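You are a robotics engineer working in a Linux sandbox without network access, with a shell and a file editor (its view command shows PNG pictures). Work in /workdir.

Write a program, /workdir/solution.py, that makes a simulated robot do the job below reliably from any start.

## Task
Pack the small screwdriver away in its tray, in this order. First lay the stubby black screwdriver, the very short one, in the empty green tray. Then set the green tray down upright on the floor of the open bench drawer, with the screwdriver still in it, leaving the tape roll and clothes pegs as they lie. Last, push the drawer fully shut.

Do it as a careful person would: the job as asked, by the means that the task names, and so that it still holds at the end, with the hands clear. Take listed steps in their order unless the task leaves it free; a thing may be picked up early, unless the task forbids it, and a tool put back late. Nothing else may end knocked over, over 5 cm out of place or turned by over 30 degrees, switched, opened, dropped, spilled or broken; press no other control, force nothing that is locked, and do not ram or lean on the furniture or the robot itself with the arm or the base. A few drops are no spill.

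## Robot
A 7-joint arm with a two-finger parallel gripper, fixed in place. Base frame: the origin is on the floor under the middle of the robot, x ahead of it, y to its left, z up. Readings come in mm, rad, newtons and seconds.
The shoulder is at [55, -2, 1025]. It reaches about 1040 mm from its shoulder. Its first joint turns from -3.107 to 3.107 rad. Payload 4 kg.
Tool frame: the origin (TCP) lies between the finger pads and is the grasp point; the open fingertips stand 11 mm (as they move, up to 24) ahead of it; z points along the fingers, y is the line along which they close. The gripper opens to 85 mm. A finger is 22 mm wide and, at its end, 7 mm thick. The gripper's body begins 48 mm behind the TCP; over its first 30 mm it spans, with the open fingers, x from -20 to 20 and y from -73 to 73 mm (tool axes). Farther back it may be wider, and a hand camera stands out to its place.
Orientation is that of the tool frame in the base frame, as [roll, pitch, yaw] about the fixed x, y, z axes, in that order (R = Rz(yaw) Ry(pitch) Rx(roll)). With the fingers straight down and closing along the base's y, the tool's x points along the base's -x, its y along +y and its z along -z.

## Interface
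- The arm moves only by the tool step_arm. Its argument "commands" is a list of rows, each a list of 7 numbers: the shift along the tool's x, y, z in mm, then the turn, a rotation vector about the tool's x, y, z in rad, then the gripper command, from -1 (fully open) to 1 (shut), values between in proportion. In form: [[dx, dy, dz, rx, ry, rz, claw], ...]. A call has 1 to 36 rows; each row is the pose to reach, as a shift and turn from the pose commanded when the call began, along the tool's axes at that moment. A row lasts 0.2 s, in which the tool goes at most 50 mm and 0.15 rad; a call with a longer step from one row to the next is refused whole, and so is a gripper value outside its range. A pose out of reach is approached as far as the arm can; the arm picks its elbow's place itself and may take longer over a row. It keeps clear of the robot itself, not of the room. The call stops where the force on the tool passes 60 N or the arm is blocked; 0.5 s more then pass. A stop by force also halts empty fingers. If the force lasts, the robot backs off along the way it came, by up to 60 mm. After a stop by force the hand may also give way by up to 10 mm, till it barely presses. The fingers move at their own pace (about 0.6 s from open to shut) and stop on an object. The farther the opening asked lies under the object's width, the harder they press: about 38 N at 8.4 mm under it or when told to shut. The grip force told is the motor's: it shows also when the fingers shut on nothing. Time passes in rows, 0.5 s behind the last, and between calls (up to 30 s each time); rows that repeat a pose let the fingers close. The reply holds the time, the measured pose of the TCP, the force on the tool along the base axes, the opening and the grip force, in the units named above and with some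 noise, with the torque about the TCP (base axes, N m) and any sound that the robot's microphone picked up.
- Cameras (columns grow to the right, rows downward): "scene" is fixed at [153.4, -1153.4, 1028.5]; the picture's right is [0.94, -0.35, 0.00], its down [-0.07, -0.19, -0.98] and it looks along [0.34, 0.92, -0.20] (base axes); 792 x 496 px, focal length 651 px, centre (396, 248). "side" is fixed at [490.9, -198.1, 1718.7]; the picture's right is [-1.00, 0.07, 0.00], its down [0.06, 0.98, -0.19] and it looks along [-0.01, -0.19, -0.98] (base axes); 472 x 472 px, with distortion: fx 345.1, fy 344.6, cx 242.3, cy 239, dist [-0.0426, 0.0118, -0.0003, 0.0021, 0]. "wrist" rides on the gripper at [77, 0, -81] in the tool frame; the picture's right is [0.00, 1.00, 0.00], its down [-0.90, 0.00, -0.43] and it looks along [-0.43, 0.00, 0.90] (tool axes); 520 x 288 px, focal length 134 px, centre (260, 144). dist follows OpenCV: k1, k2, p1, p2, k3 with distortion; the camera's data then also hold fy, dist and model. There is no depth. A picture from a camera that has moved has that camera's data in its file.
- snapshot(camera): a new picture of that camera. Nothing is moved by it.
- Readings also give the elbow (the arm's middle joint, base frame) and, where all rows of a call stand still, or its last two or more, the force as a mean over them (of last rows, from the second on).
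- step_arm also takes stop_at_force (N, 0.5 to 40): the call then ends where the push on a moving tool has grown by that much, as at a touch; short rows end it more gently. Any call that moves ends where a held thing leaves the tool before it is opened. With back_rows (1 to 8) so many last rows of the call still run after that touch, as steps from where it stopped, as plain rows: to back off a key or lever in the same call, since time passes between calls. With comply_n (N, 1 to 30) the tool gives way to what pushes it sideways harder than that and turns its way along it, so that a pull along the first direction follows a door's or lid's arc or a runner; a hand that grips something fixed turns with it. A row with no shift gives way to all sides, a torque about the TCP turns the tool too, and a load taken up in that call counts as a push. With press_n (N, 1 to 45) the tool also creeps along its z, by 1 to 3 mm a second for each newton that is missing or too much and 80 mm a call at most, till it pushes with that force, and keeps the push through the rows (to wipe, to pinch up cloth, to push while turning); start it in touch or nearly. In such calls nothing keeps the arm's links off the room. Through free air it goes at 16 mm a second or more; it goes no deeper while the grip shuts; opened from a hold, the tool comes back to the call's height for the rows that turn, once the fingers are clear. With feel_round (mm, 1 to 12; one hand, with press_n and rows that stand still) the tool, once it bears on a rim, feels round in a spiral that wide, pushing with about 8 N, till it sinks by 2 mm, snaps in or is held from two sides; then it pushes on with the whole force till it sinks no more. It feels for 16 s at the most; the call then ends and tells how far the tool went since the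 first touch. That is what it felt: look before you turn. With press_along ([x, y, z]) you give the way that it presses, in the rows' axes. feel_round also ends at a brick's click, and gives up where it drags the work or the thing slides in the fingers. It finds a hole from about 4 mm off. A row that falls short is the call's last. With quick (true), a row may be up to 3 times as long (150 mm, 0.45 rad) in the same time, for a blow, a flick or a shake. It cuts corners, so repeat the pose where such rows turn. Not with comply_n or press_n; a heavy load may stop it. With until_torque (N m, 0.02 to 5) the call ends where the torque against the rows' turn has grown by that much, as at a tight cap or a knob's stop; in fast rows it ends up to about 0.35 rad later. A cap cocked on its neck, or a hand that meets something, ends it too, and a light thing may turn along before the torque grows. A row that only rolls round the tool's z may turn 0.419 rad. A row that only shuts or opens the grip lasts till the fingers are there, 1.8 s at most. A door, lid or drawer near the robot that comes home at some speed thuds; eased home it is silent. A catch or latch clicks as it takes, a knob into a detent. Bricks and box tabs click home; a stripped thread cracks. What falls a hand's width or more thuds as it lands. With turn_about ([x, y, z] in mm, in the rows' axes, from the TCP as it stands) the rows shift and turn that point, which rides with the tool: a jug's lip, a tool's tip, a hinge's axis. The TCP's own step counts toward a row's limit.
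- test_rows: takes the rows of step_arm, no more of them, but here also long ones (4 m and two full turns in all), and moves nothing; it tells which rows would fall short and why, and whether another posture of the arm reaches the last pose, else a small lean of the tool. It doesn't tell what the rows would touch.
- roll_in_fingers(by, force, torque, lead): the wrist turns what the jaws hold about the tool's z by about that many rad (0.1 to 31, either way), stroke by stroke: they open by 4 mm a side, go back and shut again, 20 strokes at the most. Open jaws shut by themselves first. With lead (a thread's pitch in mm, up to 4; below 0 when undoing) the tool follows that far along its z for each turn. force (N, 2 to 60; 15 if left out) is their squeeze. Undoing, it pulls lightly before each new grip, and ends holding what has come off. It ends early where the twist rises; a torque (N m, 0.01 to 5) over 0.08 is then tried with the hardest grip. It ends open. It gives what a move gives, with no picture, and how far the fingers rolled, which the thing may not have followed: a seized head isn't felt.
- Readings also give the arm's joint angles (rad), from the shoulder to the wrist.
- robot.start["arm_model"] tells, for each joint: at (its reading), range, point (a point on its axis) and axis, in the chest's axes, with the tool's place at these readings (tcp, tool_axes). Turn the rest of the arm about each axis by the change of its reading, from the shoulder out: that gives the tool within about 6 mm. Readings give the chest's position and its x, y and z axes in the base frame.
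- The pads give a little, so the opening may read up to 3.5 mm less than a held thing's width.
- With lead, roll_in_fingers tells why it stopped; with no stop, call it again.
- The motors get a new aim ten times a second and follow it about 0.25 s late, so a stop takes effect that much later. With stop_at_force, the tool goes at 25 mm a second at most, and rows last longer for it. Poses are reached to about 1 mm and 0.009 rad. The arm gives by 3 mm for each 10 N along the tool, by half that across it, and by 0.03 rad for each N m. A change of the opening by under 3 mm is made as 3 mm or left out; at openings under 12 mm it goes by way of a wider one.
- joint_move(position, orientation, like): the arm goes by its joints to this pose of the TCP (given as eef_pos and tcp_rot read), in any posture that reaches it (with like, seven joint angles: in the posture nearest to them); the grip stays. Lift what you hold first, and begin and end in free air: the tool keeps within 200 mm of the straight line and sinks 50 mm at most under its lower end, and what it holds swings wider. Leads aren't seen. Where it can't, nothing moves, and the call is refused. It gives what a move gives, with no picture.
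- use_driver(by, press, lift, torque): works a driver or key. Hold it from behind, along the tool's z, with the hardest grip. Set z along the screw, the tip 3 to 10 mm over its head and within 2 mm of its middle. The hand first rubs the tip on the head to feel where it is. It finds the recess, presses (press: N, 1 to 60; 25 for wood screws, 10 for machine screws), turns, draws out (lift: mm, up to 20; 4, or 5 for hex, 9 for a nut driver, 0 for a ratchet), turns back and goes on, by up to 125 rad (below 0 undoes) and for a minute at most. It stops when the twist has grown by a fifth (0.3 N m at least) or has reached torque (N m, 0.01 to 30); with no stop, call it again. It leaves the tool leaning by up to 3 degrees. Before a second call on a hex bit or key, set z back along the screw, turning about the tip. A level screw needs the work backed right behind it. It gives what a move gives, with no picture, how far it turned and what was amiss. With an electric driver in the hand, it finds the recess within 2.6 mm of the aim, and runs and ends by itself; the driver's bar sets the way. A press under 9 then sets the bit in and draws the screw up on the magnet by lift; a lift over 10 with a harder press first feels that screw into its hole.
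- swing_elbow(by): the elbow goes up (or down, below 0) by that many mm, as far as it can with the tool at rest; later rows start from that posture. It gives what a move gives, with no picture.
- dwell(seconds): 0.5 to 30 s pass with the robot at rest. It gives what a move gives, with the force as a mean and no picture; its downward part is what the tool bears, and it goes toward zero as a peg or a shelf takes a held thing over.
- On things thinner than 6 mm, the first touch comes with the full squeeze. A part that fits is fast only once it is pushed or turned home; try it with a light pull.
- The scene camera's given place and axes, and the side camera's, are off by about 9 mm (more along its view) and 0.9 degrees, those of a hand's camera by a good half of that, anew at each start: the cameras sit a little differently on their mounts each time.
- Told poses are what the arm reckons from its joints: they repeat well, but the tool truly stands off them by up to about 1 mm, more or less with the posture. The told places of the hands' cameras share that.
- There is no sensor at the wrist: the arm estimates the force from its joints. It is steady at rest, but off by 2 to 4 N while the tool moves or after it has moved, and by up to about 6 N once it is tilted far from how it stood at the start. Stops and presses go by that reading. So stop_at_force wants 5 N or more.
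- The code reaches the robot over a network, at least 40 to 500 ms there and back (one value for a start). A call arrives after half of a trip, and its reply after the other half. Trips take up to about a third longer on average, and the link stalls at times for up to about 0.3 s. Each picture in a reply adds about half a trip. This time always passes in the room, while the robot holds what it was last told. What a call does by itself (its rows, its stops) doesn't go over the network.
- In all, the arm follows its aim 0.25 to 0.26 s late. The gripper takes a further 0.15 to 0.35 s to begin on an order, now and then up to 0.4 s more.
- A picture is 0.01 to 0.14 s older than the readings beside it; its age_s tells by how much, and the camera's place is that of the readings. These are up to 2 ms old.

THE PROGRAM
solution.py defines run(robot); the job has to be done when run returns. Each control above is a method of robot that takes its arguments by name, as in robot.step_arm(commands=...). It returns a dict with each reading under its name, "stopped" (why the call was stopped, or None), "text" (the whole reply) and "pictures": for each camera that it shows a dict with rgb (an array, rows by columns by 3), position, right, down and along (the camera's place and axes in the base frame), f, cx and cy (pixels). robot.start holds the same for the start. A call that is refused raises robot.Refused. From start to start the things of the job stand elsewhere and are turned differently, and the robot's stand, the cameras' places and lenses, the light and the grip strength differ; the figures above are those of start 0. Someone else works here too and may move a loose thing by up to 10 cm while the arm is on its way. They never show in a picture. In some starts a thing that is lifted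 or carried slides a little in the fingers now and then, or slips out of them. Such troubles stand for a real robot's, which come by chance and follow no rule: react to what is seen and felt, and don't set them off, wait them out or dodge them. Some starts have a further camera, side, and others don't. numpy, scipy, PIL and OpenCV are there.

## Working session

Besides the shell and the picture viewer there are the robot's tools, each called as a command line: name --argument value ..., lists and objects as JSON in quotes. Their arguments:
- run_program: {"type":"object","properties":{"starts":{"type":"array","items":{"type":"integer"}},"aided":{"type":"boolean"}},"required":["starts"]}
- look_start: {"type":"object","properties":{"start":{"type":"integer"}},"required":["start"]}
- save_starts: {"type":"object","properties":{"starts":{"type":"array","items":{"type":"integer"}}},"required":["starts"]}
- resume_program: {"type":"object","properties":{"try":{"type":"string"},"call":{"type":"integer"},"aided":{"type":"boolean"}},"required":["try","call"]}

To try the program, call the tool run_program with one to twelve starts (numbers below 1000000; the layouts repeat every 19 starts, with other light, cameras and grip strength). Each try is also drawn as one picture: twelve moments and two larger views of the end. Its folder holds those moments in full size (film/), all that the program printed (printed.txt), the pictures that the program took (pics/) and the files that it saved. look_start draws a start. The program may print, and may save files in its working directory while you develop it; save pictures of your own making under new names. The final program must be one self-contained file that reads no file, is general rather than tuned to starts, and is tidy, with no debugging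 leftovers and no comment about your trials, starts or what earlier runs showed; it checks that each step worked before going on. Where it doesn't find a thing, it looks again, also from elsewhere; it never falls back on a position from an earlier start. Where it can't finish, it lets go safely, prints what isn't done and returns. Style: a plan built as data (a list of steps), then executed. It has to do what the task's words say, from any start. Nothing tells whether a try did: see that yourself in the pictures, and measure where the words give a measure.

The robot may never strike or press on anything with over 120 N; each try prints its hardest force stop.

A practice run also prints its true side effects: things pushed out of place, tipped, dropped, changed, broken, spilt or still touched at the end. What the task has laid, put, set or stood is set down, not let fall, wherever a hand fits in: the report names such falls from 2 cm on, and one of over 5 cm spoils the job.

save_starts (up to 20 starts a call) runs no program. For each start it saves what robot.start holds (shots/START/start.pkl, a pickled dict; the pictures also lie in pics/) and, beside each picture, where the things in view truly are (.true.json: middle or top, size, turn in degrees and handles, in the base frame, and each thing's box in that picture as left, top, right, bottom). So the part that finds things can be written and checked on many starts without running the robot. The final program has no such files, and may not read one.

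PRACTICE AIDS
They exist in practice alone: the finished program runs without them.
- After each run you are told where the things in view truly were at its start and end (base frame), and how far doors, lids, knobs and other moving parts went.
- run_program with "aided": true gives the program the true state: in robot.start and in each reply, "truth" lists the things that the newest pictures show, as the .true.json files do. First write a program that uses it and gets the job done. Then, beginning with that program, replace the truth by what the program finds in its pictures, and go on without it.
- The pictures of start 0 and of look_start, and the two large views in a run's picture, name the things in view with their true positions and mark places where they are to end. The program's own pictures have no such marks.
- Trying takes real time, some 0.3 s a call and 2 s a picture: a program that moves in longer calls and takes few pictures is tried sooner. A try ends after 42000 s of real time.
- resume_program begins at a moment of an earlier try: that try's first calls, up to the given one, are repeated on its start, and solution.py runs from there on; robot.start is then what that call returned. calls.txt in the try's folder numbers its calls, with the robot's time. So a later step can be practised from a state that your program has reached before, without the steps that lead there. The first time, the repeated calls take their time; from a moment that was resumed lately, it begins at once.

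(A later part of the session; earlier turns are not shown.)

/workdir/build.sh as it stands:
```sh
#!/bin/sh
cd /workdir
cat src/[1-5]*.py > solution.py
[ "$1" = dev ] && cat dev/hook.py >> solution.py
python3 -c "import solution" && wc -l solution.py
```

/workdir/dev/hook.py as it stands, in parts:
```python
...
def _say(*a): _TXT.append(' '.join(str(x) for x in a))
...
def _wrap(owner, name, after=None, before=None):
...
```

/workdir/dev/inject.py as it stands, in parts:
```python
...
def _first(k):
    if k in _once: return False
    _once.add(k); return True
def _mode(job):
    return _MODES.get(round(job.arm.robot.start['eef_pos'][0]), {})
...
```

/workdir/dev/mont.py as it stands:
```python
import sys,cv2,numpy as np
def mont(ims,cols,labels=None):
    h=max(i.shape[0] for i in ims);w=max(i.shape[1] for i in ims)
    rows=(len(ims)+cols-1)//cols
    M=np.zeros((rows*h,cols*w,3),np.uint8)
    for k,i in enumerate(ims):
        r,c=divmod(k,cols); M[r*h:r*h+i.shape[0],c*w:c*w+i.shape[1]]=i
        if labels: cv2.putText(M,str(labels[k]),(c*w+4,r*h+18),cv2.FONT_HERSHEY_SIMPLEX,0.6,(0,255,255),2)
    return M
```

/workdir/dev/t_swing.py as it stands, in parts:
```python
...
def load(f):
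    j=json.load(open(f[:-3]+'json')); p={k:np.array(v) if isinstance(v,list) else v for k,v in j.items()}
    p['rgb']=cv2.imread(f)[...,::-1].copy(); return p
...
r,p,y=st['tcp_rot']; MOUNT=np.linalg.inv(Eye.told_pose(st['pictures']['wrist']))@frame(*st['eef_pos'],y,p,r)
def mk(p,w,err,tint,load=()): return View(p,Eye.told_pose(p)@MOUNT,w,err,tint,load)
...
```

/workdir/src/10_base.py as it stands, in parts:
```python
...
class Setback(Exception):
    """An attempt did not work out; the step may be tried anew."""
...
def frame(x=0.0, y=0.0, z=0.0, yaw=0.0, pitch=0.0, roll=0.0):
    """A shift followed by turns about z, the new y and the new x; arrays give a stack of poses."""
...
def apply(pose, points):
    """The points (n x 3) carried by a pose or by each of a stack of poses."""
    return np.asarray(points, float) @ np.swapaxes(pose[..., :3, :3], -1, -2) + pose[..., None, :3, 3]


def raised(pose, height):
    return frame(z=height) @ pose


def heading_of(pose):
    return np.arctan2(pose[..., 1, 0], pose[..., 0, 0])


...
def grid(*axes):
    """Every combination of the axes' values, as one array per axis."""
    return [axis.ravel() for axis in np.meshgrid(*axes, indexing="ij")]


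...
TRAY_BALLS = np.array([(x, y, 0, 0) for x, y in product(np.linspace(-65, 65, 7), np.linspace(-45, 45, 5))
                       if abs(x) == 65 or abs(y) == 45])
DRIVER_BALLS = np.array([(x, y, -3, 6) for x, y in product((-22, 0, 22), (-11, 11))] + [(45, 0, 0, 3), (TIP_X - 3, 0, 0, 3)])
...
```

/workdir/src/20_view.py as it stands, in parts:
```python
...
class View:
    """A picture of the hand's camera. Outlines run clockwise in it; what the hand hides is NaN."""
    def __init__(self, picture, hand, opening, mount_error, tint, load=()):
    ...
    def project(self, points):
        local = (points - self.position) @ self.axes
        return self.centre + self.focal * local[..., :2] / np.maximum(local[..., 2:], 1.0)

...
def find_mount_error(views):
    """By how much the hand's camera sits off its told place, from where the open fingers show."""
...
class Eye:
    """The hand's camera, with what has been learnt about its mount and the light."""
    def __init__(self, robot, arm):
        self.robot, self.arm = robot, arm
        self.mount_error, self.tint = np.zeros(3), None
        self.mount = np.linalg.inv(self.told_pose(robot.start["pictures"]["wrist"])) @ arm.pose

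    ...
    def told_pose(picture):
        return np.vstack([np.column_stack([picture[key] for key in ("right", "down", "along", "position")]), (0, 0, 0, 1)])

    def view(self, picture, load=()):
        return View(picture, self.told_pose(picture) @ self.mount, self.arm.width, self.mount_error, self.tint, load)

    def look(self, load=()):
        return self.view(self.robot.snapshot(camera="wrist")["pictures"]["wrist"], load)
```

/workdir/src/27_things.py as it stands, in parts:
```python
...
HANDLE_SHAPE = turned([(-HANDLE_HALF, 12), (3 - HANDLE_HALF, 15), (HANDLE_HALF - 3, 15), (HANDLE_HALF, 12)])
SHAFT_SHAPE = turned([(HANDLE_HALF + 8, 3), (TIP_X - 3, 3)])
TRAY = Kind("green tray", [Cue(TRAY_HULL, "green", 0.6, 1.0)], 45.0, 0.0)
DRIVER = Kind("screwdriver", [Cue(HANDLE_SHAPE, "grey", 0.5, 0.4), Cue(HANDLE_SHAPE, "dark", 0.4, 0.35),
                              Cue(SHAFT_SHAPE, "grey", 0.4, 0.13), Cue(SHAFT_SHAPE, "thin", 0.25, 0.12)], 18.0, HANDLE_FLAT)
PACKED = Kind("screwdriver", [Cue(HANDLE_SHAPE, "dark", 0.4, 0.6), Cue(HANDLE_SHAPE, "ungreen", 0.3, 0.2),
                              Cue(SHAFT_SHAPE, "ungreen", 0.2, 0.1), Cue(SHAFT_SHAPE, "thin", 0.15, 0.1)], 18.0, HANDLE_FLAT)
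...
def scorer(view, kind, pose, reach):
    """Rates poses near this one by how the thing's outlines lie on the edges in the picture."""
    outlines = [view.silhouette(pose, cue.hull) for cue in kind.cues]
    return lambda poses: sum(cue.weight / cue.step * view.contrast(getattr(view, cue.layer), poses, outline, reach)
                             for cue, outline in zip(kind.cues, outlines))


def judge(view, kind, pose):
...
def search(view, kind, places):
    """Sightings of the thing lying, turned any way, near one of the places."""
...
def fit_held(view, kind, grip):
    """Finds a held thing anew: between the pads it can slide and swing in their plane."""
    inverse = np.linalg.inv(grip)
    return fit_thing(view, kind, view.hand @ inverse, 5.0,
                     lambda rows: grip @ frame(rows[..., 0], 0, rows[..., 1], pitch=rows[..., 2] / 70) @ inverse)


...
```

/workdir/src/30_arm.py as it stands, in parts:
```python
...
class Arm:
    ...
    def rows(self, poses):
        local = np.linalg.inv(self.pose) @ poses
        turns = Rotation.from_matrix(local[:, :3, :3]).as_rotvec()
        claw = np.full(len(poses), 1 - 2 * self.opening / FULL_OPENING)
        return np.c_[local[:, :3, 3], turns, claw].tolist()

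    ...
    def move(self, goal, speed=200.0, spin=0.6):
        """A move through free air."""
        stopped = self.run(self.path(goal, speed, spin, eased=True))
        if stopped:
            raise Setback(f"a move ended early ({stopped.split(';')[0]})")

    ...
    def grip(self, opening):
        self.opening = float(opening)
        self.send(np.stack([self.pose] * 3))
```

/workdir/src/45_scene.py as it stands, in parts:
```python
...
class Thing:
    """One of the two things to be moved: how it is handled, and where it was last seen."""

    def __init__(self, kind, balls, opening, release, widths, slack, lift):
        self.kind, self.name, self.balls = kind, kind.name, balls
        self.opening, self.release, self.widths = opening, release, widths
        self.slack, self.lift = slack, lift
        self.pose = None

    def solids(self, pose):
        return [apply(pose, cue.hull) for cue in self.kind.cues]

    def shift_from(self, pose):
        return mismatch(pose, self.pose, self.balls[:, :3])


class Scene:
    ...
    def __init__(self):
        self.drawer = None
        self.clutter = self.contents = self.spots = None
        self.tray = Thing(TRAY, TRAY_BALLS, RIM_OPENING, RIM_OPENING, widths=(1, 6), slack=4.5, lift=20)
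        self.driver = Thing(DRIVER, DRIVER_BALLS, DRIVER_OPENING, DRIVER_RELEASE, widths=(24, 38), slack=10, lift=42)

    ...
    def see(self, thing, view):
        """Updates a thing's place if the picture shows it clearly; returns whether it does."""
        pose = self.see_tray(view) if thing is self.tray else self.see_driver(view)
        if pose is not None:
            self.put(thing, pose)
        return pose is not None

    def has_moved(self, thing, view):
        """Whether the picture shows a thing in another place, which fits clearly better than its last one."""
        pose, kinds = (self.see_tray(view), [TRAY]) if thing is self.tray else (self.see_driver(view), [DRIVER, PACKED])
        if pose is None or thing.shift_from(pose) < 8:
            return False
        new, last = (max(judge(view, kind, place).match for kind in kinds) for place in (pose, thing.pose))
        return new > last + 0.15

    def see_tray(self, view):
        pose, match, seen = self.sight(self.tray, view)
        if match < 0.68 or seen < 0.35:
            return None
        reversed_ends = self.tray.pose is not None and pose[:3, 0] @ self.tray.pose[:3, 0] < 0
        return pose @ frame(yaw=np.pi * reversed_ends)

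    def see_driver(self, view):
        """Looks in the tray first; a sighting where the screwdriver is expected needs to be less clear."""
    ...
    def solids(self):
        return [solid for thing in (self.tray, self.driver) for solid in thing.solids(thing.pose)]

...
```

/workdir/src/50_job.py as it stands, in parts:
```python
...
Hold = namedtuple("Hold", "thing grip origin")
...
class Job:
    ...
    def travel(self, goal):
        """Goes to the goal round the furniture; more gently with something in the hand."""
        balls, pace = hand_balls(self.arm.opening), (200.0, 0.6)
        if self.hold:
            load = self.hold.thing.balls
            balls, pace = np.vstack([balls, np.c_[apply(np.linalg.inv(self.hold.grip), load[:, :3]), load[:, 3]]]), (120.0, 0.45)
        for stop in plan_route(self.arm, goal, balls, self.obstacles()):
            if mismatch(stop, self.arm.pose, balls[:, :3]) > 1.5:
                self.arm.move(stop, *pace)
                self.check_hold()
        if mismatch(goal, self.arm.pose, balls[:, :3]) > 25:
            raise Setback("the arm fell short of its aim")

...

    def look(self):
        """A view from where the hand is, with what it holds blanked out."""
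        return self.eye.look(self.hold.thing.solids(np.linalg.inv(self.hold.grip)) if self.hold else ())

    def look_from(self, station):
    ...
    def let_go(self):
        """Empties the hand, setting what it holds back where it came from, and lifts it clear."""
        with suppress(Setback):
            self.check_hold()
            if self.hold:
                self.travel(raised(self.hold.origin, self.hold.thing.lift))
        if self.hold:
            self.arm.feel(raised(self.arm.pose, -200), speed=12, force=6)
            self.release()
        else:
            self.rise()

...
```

```bash
cd /workdir && cat > dev/t_swing2.py <<'E'
from t_swing import *
from mont import mont
C=pickle.load(open('/workdir/dev/swing.pkl','rb'))
def wide(view,kind,grip):
    inv=np.linalg.inv(grip)
    def shift(rows): return grip@frame(rows[...,0],0,rows[...,1],pitch=rows[...,2]/70)@inv
    base=view.hand@inv
    slides=shift(np.column_stack(grid(np.arange(-24,25,4.),np.arange(-8,25,4.),[0])))
    cand=[]
    for a in np.radians(np.arange(-75,76,10)):
        g=grip  # swing about the TCP, then slide
        pose=base@shift(np.array([0,0,70*a]))
        poses=view.hand@frame(*[np.array(v) for v in grid(np.arange(-24,25,4.),[0],np.arange(-8,25,4.))])@np.linalg.inv(view.hand)@pose
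        val=scorer(view,kind,pose,2.5)(poses); cand.append((val.max(),poses[val.argmax()]))
    cand.sort(key=lambda c:-c[0])
    return max((fit_held(view,kind,np.linalg.inv(p)@view.hand) for _,p in cand[:4]),key=merit)
ims=[];lab=[]
import time
for c in C:
    v=mk(c['pic'],32,c['err'],c['tint']); exp=v.hand@np.linalg.inv(c['grip'])
    t=time.time(); res=[wide(v,k,c['grip']) for k in (DRIVER,PACKED)]; t=time.time()-t
    txt=[]
    im=cv2.resize(c['pic']['rgb'][70:230,205:315,::-1].copy(),None,fx=2,fy=2,interpolation=cv2.INTER_CUBIC)
    for s,col in zip(res,((0,0,255),(0,255,255))):
        d=np.linalg.inv(exp)@s.pose
        txt.append(f"{s.match:.2f} {s.seen:.2f} x{d[0,3]:4.0f} z{d[2,3]:4.0f} p{np.degrees(np.arcsin(-d[2,0])):4.0f}")
        for h in (HANDLE_SHAPE,SHAFT_SHAPE):
            q=(v.project(apply(s.pose,h))-(205,70)+0.25)*2; cv2.polylines(im,[cv2.convexHull(q.astype(np.int32))],True,col,1)
    print(c['run'][-4:],c['name'],f"{max(judge(v,k,exp).match for k in (DRIVER,PACKED)):.2f}",' | '.join(txt),f'{t:.1f}s')
    ims.append(im);lab.append(c['run'][-4:]+' '+c['name'])
cv2.imwrite('/workdir/dev/a.png',mont(ims,9,lab))
E
cd dev && python3 t_swing2.py; cat ../runs/027_start2016/printed.txt
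```

```text
2014 022 0.72 0.58 0.62 x   0 z   0 p  -5 | 0.76 0.60 x   1 z   0 p  -3 0.4s
2015 029 0.03 0.54 0.35 x -17 z   9 p  61 | 0.09 0.68 x -29 z -34 p  42 0.4s
2015 044 0.83 0.79 0.63 x  -0 z  -3 p   2 | 0.84 0.60 x   0 z  -2 p   3 0.4s
2016 026 0.17 0.74 0.68 x  14 z  31 p  -3 | 0.72 0.67 x  13 z  35 p -34 0.4s
2017 026 0.64 0.62 0.62 x   0 z  -1 p   0 | 0.64 0.59 x  -0 z   1 p  -2 0.4s
2018 021 0.70 0.69 0.62 x   1 z   2 p  -0 | 0.71 0.59 x   1 z   0 p  11 0.4s
2019 021 0.78 0.66 0.62 x   0 z   1 p  -0 | 0.78 0.60 x   0 z   1 p   1 0.4s
2020 023 0.23 0.38 0.39 x -12 z  31 p -62 | 0.21 0.59 x  -2 z   3 p  -5 0.4s
2020 042 0.63 0.58 0.65 x  -1 z   5 p -27 | 0.70 0.60 x   3 z   8 p  37 0.4s
2021 021 0.82 0.84 0.60 x  -0 z   3 p -18 | 0.81 0.59 x   1 z   1 p   2 0.4s
2022 024 0.82 0.78 0.61 x  -1 z   3 p -17 | 0.84 0.59 x   1 z   2 p   2 0.4s
2023 020 0.79 0.65 0.60 x   4 z  11 p  47 | 0.79 0.60 x   1 z   2 p  -4 0.4s
2024 021 0.74 0.71 0.59 x  -4 z  -7 p  15 | 0.72 0.59 x   2 z   2 p   1 0.4s
2025 021 0.54 0.36 0.60 x  -0 z   0 p   0 | 0.58 0.59 x   1 z  -3 p   4 0.4s
2027 024 0.13 0.47 0.75 x   1 z -27 p -36 | 0.40 0.65 x  -4 z -17 p -54 0.3s
2027 027 0.23 0.46 0.77 x  18 z  -3 p -36 | 0.42 0.69 x  -4 z -31 p -41 0.3s
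2027 029 0.15 0.56 0.77 x  17 z  -5 p -35 | 0.39 0.68 x  -4 z -29 p -42 0.3s
2027 034 0.03 0.58 0.77 x  16 z  -6 p -32 | 0.43 0.76 x  16 z  -8 p -29 0.4s
2027 040 0.29 0.70 0.79 x  12 z -21 p -14 | 0.43 0.76 x  15 z -19 p  -3 0.4s
2027 074 0.62 0.50 0.64 x   1 z  -1 p -38 | 0.84 0.62 x   3 z -17 p -24 0.4s
2028 021 0.86 0.86 0.63 x   3 z   6 p -15 | 0.75 0.60 x   4 z   3 p   1 0.4s
2029 026 0.75 0.76 0.56 x  -4 z  -7 p  12 | 0.74 0.57 x   0 z   1 p  -3 0.4s
2030 026 0.78 0.78 0.62 x  -0 z   5 p -24 | 0.80 0.57 x   1 z   1 p  -3 0.4s
2031 023 0.03 0.18 0.47 x -18 z -10 p  56 | 0.33 0.53 x -14 z  -5 p  63 0.3s
2031 040 0.87 0.87 0.62 x  -0 z   2 p -15 | 0.80 0.59 x   1 z   3 p  -3 0.4s
2032 023 0.73 0.73 0.62 x   1 z   1 p  -2 | 0.77 0.60 x   1 z   0 p   2 0.4s
Done: the screwdriver is in the tray, the tray is in the drawer and the drawer is shut.
```

View /workdir/dev/a.png

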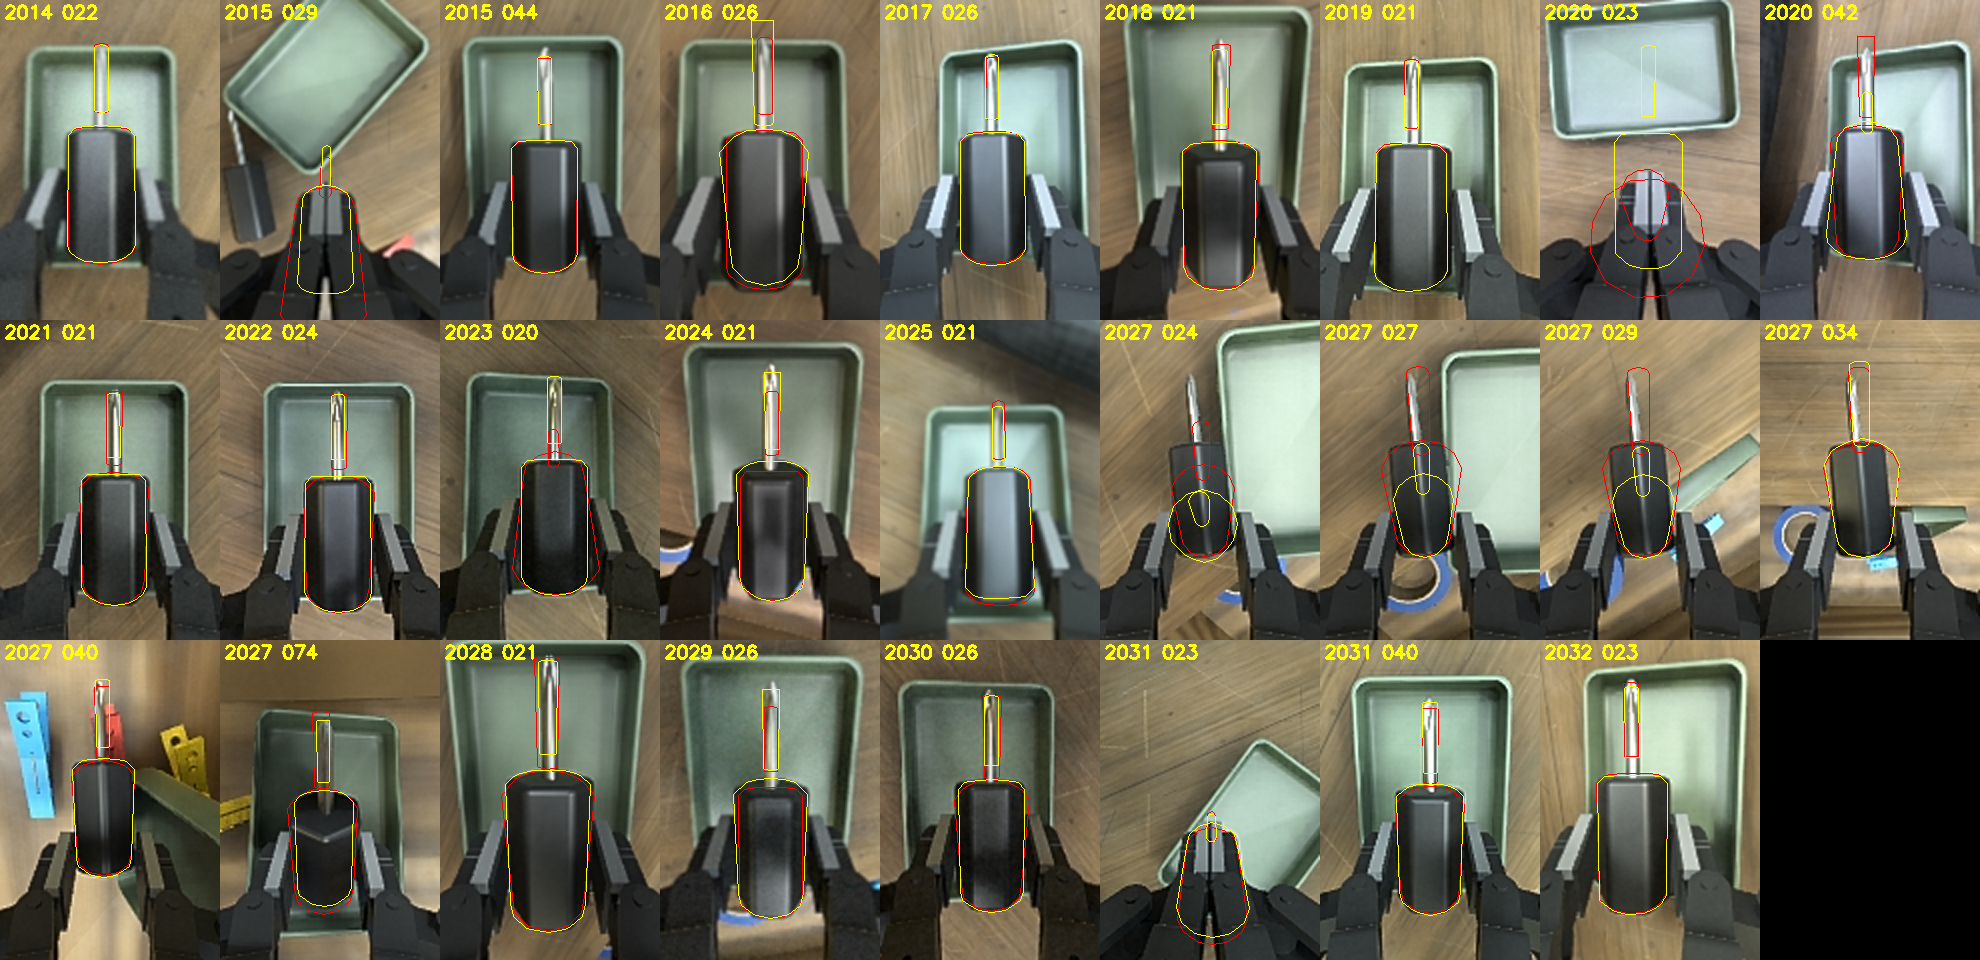

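```bash
cd /workdir/dev && python3 - <<'E'
from t_swing import *
fs=sorted(glob.glob('/workdir/runs/027_start2016/pics/*_wrist.png'))
for f in fs[:12]:
    p=load(f); h=Eye.told_pose(p)@MOUNT; print(f[-13:-10],h[:3,3],h[:3,2]*100)
ims=[cv2.imread(f)[30:240,150:370] for f in fs[4:10]]
cv2.imwrite('a.png',cv2.resize(np.hstack(ims),None,fx=1.3,fy=1.3))
E
head -24 ../runs/027_start2016/calls.txt | tr '\n' ';'
```

```text
000 [ 436.3  111.6 1017.3] [   0.2    0.5 -100. ]
004 [ 436.4  112.4 1016.9] [ 41.   11.7 -90.5]
006 [587.   39.9 973.8] [ 30.8  29.9 -90.3]
009 [684.1 244.6 984.9] [ 30.8  29.9 -90.3]
011 [620.7 406.2 820.9] [ 35.   35.6 -86.7]
014 [558.6 362.3 854.4] [ 34.9  25.2 -90.3]
017 [616.7 337.1 821.3] [ 35.3  35.6 -86.5]
021 [616.7 336.3 779.2] [ 35.4  35.5 -86.5]
026 [745.6 336.3 823.8] [ 48.1 -13.6 -86.6]
034 [695.3 293.1 853. ] [ 38.5  18.  -90.5]
037 [745.3 290.3 825.5] [ 40.3 -11.4 -90.8]
040 [745.2 290.4 782.3] [ 40.8 -11.4 -90.6]
1 8.3 s joint_move;2 10.2 s step_arm;3 10.4 s snapshot;4 13.0 s step_arm;5 13.2 s snapshot;6 16.3 s step_arm;7 16.5 s snapshot;8 21.1 s step_arm;9 21.4 s snapshot;10 24.4 s step_arm;11 24.6 s snapshot;12 27.6 s step_arm;13 27.9 s snapshot;14 30.2 s step_arm;15 32.8 s step_arm;16 33.1 s snapshot;17 36.3 s step_arm;18 38.3 s step_arm;19 42.8 s step_arm;20 43.0 s snapshot;21 46.2 s step_arm;22 49.2 s step_arm;23 50.7 s step_arm;24 52.2 s step_arm;
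```

View /workdir/dev/a.png

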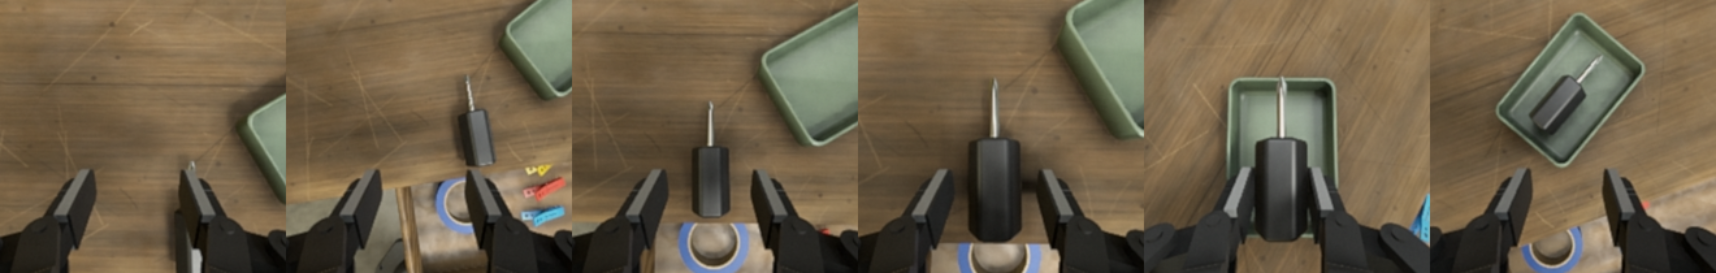

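```bash
cd /workdir/dev && python3 - <<'E'
from t_swing import *
C=pickle.load(open('swing.pkl','rb'))
for c in C:
    if c['run'][-4:] in('2016','2014','2017'):
        g=np.linalg.inv(c['grip']); print(c['run'],c['name'],'driver in hand',g[:3,3],g[:3,0]*100,'err',c['err'])
c=[c for c in C if '2016' in c['run']][0]
fs=sorted(glob.glob('/workdir/runs/027_start2016/pics/*_wrist.png'))
P=[load(f) for f in fs]
for n in (2,3,4): print(n,find_mount_error([mk(p,85,np.zeros(3),None) for p in P[:n]]), find_mount_error([mk(p,85,np.zeros(3),None) for p in P[1:n]]))
v=mk(P[7],52,c['err'],c['tint'])
for s in search(v,DRIVER,[frame(*v.hand[:2,3],764.5)]): print(s.pose[:3,3],np.degrees(heading_of(s.pose)).round(),round(s.match,2),round(s.seen,2))
E
```

```text
027_start2014 022 driver in hand [-0.   1.2 16.9] [86.8 -0.  49.6] err [-7.1  4.3 -2. ]
027_start2016 026 driver in hand [-6.2 -9.7 13.4] [86.5  0.  50.1] err [ 10.4  -8.3 -11.1]
027_start2017 026 driver in hand [ 0.7 -0.  19.9] [86.6 -0.  50. ] err [-2.8 -1.7 -2.1]
2 [-11.6   3.1  12.7] [ 13.2  -9.7 -13.2]
3 [ 10.4  -8.3 -11.1] [ 12.4  -9.3 -12.1]
4 [ 16.4 -11.6 -16.2] [-11.7   3.   13.3]
[610.8 344.1 764.5] 48.0 0.54 0.79
[612.  343.3 764.5] -137.0 0.36 0.59
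[611.4 343.  764.5] 40.0 0.48 0.79
[611.9 343.3 764.5] -137.0 0.36 0.59
```

```bash
cd /workdir/dev && cat > t_sits.py <<'E'
from t_swing import *
from mont import mont
R=[];ims=[];lab=[]
for f in sorted(glob.glob('/workdir/runs/*/log.pkl')):
    try: L=pickle.load(open(f,'rb'))
    except Exception as e: continue
    if not isinstance(L,list): continue
    for i,e in enumerate(L):
        if not isinstance(e,dict) or not len(e.get('load',())) or len(e['load'])!=4 or e['width']<5: continue
        A=np.c_[HANDLE_SHAPE,np.ones(len(HANDLE_SHAPE))]
        if len(e['load'][0])!=len(A): continue
        T=np.eye(4); T[:3]=np.linalg.lstsq(A,e['load'][0],rcond=None)[0].T
        v=View(e['pic'],e['pose'],e['width'],e['err'],e['tint'])
        pose=v.hand@T
        a=[judge(v,k,pose).match for k in (DRIVER,PACKED)]
        b=[fit_held(v,k,np.linalg.inv(T)).match for k in (DRIVER,PACKED)]
        R.append((max(a),max(b),e['width'],f.split('/')[3],i))
        ims.append(cv2.resize(e['pic']['rgb'][70:230,205:315,::-1].copy(),None,fx=1.7,fy=1.7,interpolation=cv2.INTER_CUBIC))
o=np.argsort([r[0] for r in R])
print(len(R),np.percentile([r[0] for r in R],[0,2,5,25,50])*100,np.percentile([r[1] for r in R],[0,2,5,25,50])*100)
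for k in o[:9]: print('%.2f %.2f'%R[k][:2],R[k][2:])
cv2.imwrite('a.png',mont([ims[k] for k in o[:9]],9,['%.2f %.2f'%R[k][:2] for k in o[:9]]))
E
python3 t_sits.py
```

```text
71 [49.8 55.4 57.4 68.7 76.8] [50.8 53.5 56.7 72.5 78.1]
0.50 0.51 (30.0, '021_start37', 5)
0.55 0.57 (34.0, '006_start11', 5)
0.56 0.55 (34.0, '008_start29', 9)
0.56 0.57 (34.0, '021_start24', 5)
0.58 0.87 (32.4, '015_start1025', 5)
0.59 0.58 (34.0, '026_start29', 9)
0.59 0.53 (30.4, '021_start1011', 63)
0.63 0.65 (34.0, '009_start53', 5)
0.63 0.81 (29.7, '024_start34', 13)
```

View /workdir/dev/a.png

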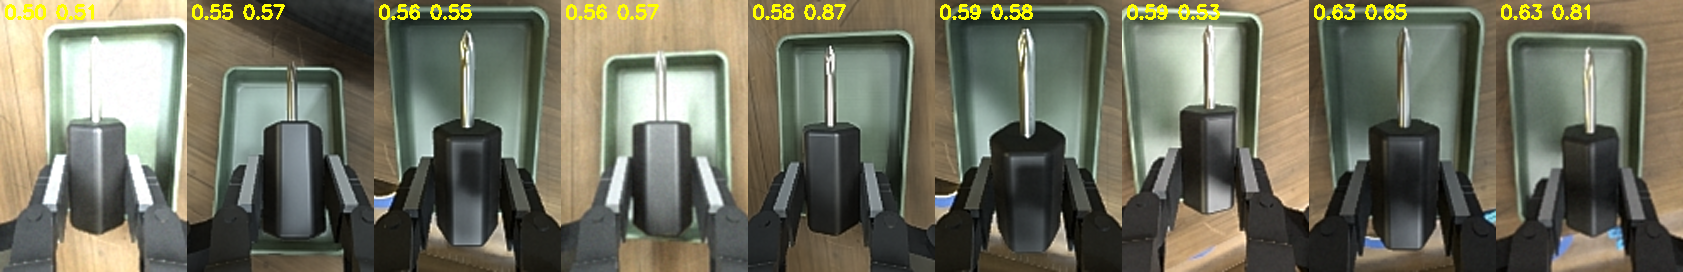

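```bash
cd /workdir && rm -rf dev/src_v28 && cp -r src dev/src_v28 && python3 - <<'E'
p='src/50_job.py'; s=open(p).read()
old='''        """A view from where the hand is, with what it holds blanked out."""
        return self.eye.look(self.hold.thing.solids(np.linalg.inv(self.hold.grip)) if self.hold else ())
'''
new='''        """A view from where the hand is; what it holds has to sit as it was taken, and is blanked out."""
        view = self.eye.look()
        if not self.hold:
            return view
        thing, seat = self.hold.thing, np.linalg.inv(self.hold.grip)
        if thing.match(view, view.hand @ seat) < 0.38:
            raise Setback(f"the {thing.name} has slid in the fingers")
        return self.eye.view(view.picture, thing.solids(seat))
'''
assert old in s; s=s.replace(old,new)
old='''            if self.hold:
                self.travel(raised(self.hold.origin, self.hold.thing.lift))
'''
new='''            if self.hold:
                lift = self.hold.thing.lift
                self.arm.move(raised(self.arm.pose, lift), speed=60)
                self.travel(raised(self.hold.origin, 2 * lift))
'''
assert old in s; s=s.replace(old,new)
old='''        """Empties the hand, setting what it holds back where it came from, and lifts it clear."""
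'''
new='''        """Empties the hand and lifts it clear; what it holds may hang low, so it is carried back high."""
'''
assert old in s; s=s.replace(old,new)
open(p,'w').write(s)

p='src/45_scene.py'; s=open(p).read()
old='''    def __init__(self, kind, balls, opening, release, widths, slack, lift):
        self.kind, self.name, self.balls = kind, kind.name, balls
'''
new='''    def __init__(self, kinds, balls, opening, release, widths, slack, lift):
        self.kinds, self.kind, self.name, self.balls = kinds, kinds[0], kinds[0].name, balls
'''
assert old in s; s=s.replace(old,new)
old='''    def shift_from(self, pose):
'''
new='''    def match(self, view, pose):
        """How well the picture shows the thing at this pose, against any of its backgrounds."""
        return max(judge(view, kind, pose).match for kind in self.kinds)

    def shift_from(self, pose):
'''
assert old in s; s=s.replace(old,new)
s=s.replace("Thing(TRAY, TRAY_BALLS","Thing([TRAY], TRAY_BALLS").replace("Thing(DRIVER, DRIVER_BALLS","Thing([DRIVER, PACKED], DRIVER_BALLS")
old=s[s.index('        pose, kinds = (self.see_tray(view), [TRAY])'):s.index('    def see_tray(self, view):')]
new='''        pose = self.place_of(thing, view)
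        return pose is not None and thing.shift_from(pose) >= 8 and thing.match(view, pose) > thing.match(view, thing.pose) + 0.15

    def place_of(self, thing, view):
        return self.see_tray(view) if thing is self.tray else self.see_driver(view)

'''
s=s.replace(old,new)
old='''        pose = self.see_tray(view) if thing is self.tray else self.see_driver(view)
        if pose is not None:
'''
new='''        pose = self.place_of(thing, view)
        if pose is not None:
'''
assert old in s; s=s.replace(old,new)
open(p,'w').write(s)

p='src/20_view.py'; s=open(p).read()
old='''    def look(self, load=()):
        return self.view(self.robot.snapshot(camera="wrist")["pictures"]["wrist"], load)
'''
new='''    def look(self):
        return self.view(self.robot.snapshot(camera="wrist")["pictures"]["wrist"])
'''
assert old in s; s=s.replace(old,new)
open(p,'w').write(s)
E
diff -r dev/src_v28 src; cat dev/mkinject.py dev/inject.py
```

```text
diff -r dev/src_v28/20_view.py src/20_view.py
157,158c157,158
<     def look(self, load=()):
<         return self.view(self.robot.snapshot(camera="wrist")["pictures"]["wrist"], load)
---
>     def look(self):
>         return self.view(self.robot.snapshot(camera="wrist")["pictures"]["wrist"])
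diff -r dev/src_v28/45_scene.py src/45_scene.py
8,9c8,9
<     def __init__(self, kind, balls, opening, release, widths, slack, lift):
<         self.kind, self.name, self.balls = kind, kind.name, balls
---
>     def __init__(self, kinds, balls, opening, release, widths, slack, lift):
>         self.kinds, self.kind, self.name, self.balls = kinds, kinds[0], kinds[0].name, balls
16a17,20
>     def match(self, view, pose):
>         """How well the picture shows the thing at this pose, against any of its backgrounds."""
>         return max(judge(view, kind, pose).match for kind in self.kinds)
> 
27,28c31,32
<         self.tray = Thing(TRAY, TRAY_BALLS, RIM_OPENING, RIM_OPENING, widths=(1, 6), slack=4.5, lift=20)
<         self.driver = Thing(DRIVER, DRIVER_BALLS, DRIVER_OPENING, DRIVER_RELEASE, widths=(24, 38), slack=10, lift=42)
---
>         self.tray = Thing([TRAY], TRAY_BALLS, RIM_OPENING, RIM_OPENING, widths=(1, 6), slack=4.5, lift=20)
>         self.driver = Thing([DRIVER, PACKED], DRIVER_BALLS, DRIVER_OPENING, DRIVER_RELEASE, widths=(24, 38), slack=10, lift=42)
88c92
<         pose = self.see_tray(view) if thing is self.tray else self.see_driver(view)
---
>         pose = self.place_of(thing, view)
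95,99c99,103
<         pose, kinds = (self.see_tray(view), [TRAY]) if thing is self.tray else (self.see_driver(view), [DRIVER, PACKED])
<         if pose is None or thing.shift_from(pose) < 8:
<             return False
<         new, last = (max(judge(view, kind, place).match for kind in kinds) for place in (pose, thing.pose))
<         return new > last + 0.15
---
>         pose = self.place_of(thing, view)
>         return pose is not None and thing.shift_from(pose) >= 8 and thing.match(view, pose) > thing.match(view, thing.pose) + 0.15
> 
>     def place_of(self, thing, view):
>         return self.see_tray(view) if thing is self.tray else self.see_driver(view)
diff -r dev/src_v28/50_job.py src/50_job.py
85,86c85,92
<         """A view from where the hand is, with what it holds blanked out."""
<         return self.eye.look(self.hold.thing.solids(np.linalg.inv(self.hold.grip)) if self.hold else ())
---
>         """A view from where the hand is; what it holds has to sit as it was taken, and is blanked out."""
>         view = self.eye.look()
>         if not self.hold:
>             return view
>         thing, seat = self.hold.thing, np.linalg.inv(self.hold.grip)
>         if thing.match(view, view.hand @ seat) < 0.38:
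>             raise Setback(f"the {thing.name} has slid in the fingers")
>         return self.eye.view(view.picture, thing.solids(seat))
277c283
<         """Empties the hand, setting what it holds back where it came from, and lifts it clear."""
---
>         """Empties the hand and lifts it clear; what it holds may hang low, so it is carried back high."""
281c287,289
<                 self.travel(raised(self.hold.origin, self.hold.thing.lift))
---
>                 lift = self.hold.thing.lift
>                 self.arm.move(raised(self.arm.pose, lift), speed=60)
>                 self.travel(raised(self.hold.origin, 2 * lift))
import sys,pickle,os
modes=eval(sys.argv[1]); os.system('/workdir/build.sh dev')
M={round(pickle.load(open(f'/workdir/shots/{i}/start.pkl','rb'))['eef_pos'][0]):m for i,m in modes.items()}; assert len(M)==len(modes)
open('/workdir/solution.py','a').write(open('/workdir/dev/inject.py').read().replace('_MODES = {}','_MODES = '+repr(M)))

# ======== fault injection (test builds only): wrong beliefs and drops
_MODES = {}   # filled by build
_once = set()
def _first(k):
    if k in _once: return False
    _once.add(k); return True
def _mode(job):
    return _MODES.get(round(job.arm.robot.start['eef_pos'][0]), {})
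def _shift(job, thing, d):
    job.scene.put(thing, frame(*(job.scene.drawer.pose[:3, :3] @ (d[0], d[1], 0))) @ thing.pose); _say('INJECT shift', thing.name, d)
def _drop(job):
    o = job.arm.opening; job.arm.grip(job.arm.width + 12); job.arm.grip(o); _say('INJECT drop')
def _before_hover(job, thing, plan):
    key = 'driver' if thing is job.scene.driver else 'lay' if job.hold else 'tray'
    m = _mode(job)
    if key in m and _first(key): _shift(job, thing, m[key])
_wrap(Job, 'hover', before=_before_hover)
def _before_travel(job, goal):
    m = _mode(job)
    if job.hold:
        key = 'drop_driver' if job.hold.thing is job.scene.driver else 'drop_tray'
        if key in m and _first(key):
            job.arm.move(job.arm.between(job.arm.pose, goal, [m[key]])[0], 120, 0.45); _drop(job); job.check_hold()
_wrap(Job, 'travel', before=_before_travel)
def _before_set(job, goal):
    m = _mode(job); key = 'low_driver' if job.hold.thing is job.scene.driver else 'low_tray'
    if key in m and _first(key): _drop(job)
    if 'abort' in m and _first('abort' + key): raise Setback('injected')
_wrap(Job, 'set_down', before=_before_set)
def _before_lay(job, thing, plan):
    m = _mode(job)
    if 'at' in m and job.hold and job.hold.thing is job.scene.driver and _first('at'):
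        x, y, yaw, h = m['at']; T = job.scene.tray.pose; D = job.scene.drawer
        c = [T @ frame(yaw=f) @ frame(x, s * y, HANDLE_FLAT + h, s * np.radians(yaw)) for f in (0, np.pi) for s in (1, -1)]
        c = [p for p in c if (np.linalg.inv(D.pose) @ p)[0, 3] > D.edge + 30]
        goal = min((p @ job.hold.grip for p in c), key=lambda g: float(job.arm.strain(g)))
        job.arm.move(job.arm.between(job.arm.pose, raised(goal, 45 - h), [1.0])[0], 120, 0.45); job.arm.move(goal, 40)
        o = job.arm.opening; job.arm.grip(job.arm.width + 8); job.arm.move(raised(goal, 45), 100); job.arm.grip(o); _say('INJECT drop at'); job.check_hold()
_wrap(Job, 'hover', before=_before_lay)
```

```bash
cd /workdir && cat >> dev/inject.py <<'E'
def _after_pick(r, job, thing, plan, grip_of):
    m = _mode(job)
    if 'swing' in m and thing is job.scene.driver and _first('swing'):
        x, z, a = m['swing']; grip = frame(x, 0, z, pitch=np.radians(a)) @ job.hold.grip
        job.hold = Hold(thing, grip, thing.pose @ grip); _say('INJECT swing')
_wrap(Job, 'pick', after=_after_pick)
E
cat >> dev/hook.py <<'E'
_wrap(Thing, 'match', lambda r, t, v, p: _say('   match', t.name, f'{r:.2f}'))
E
python3 dev/mkinject.py "{13:dict(swing=(0,0,30)),32:dict(swing=(12,-12,25)),4:dict(swing=(0,0,-25)),12:dict(swing=(8,-8,12)),1:dict(swing=(0,0,45))}"
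```

```text
1387 solution.py
```

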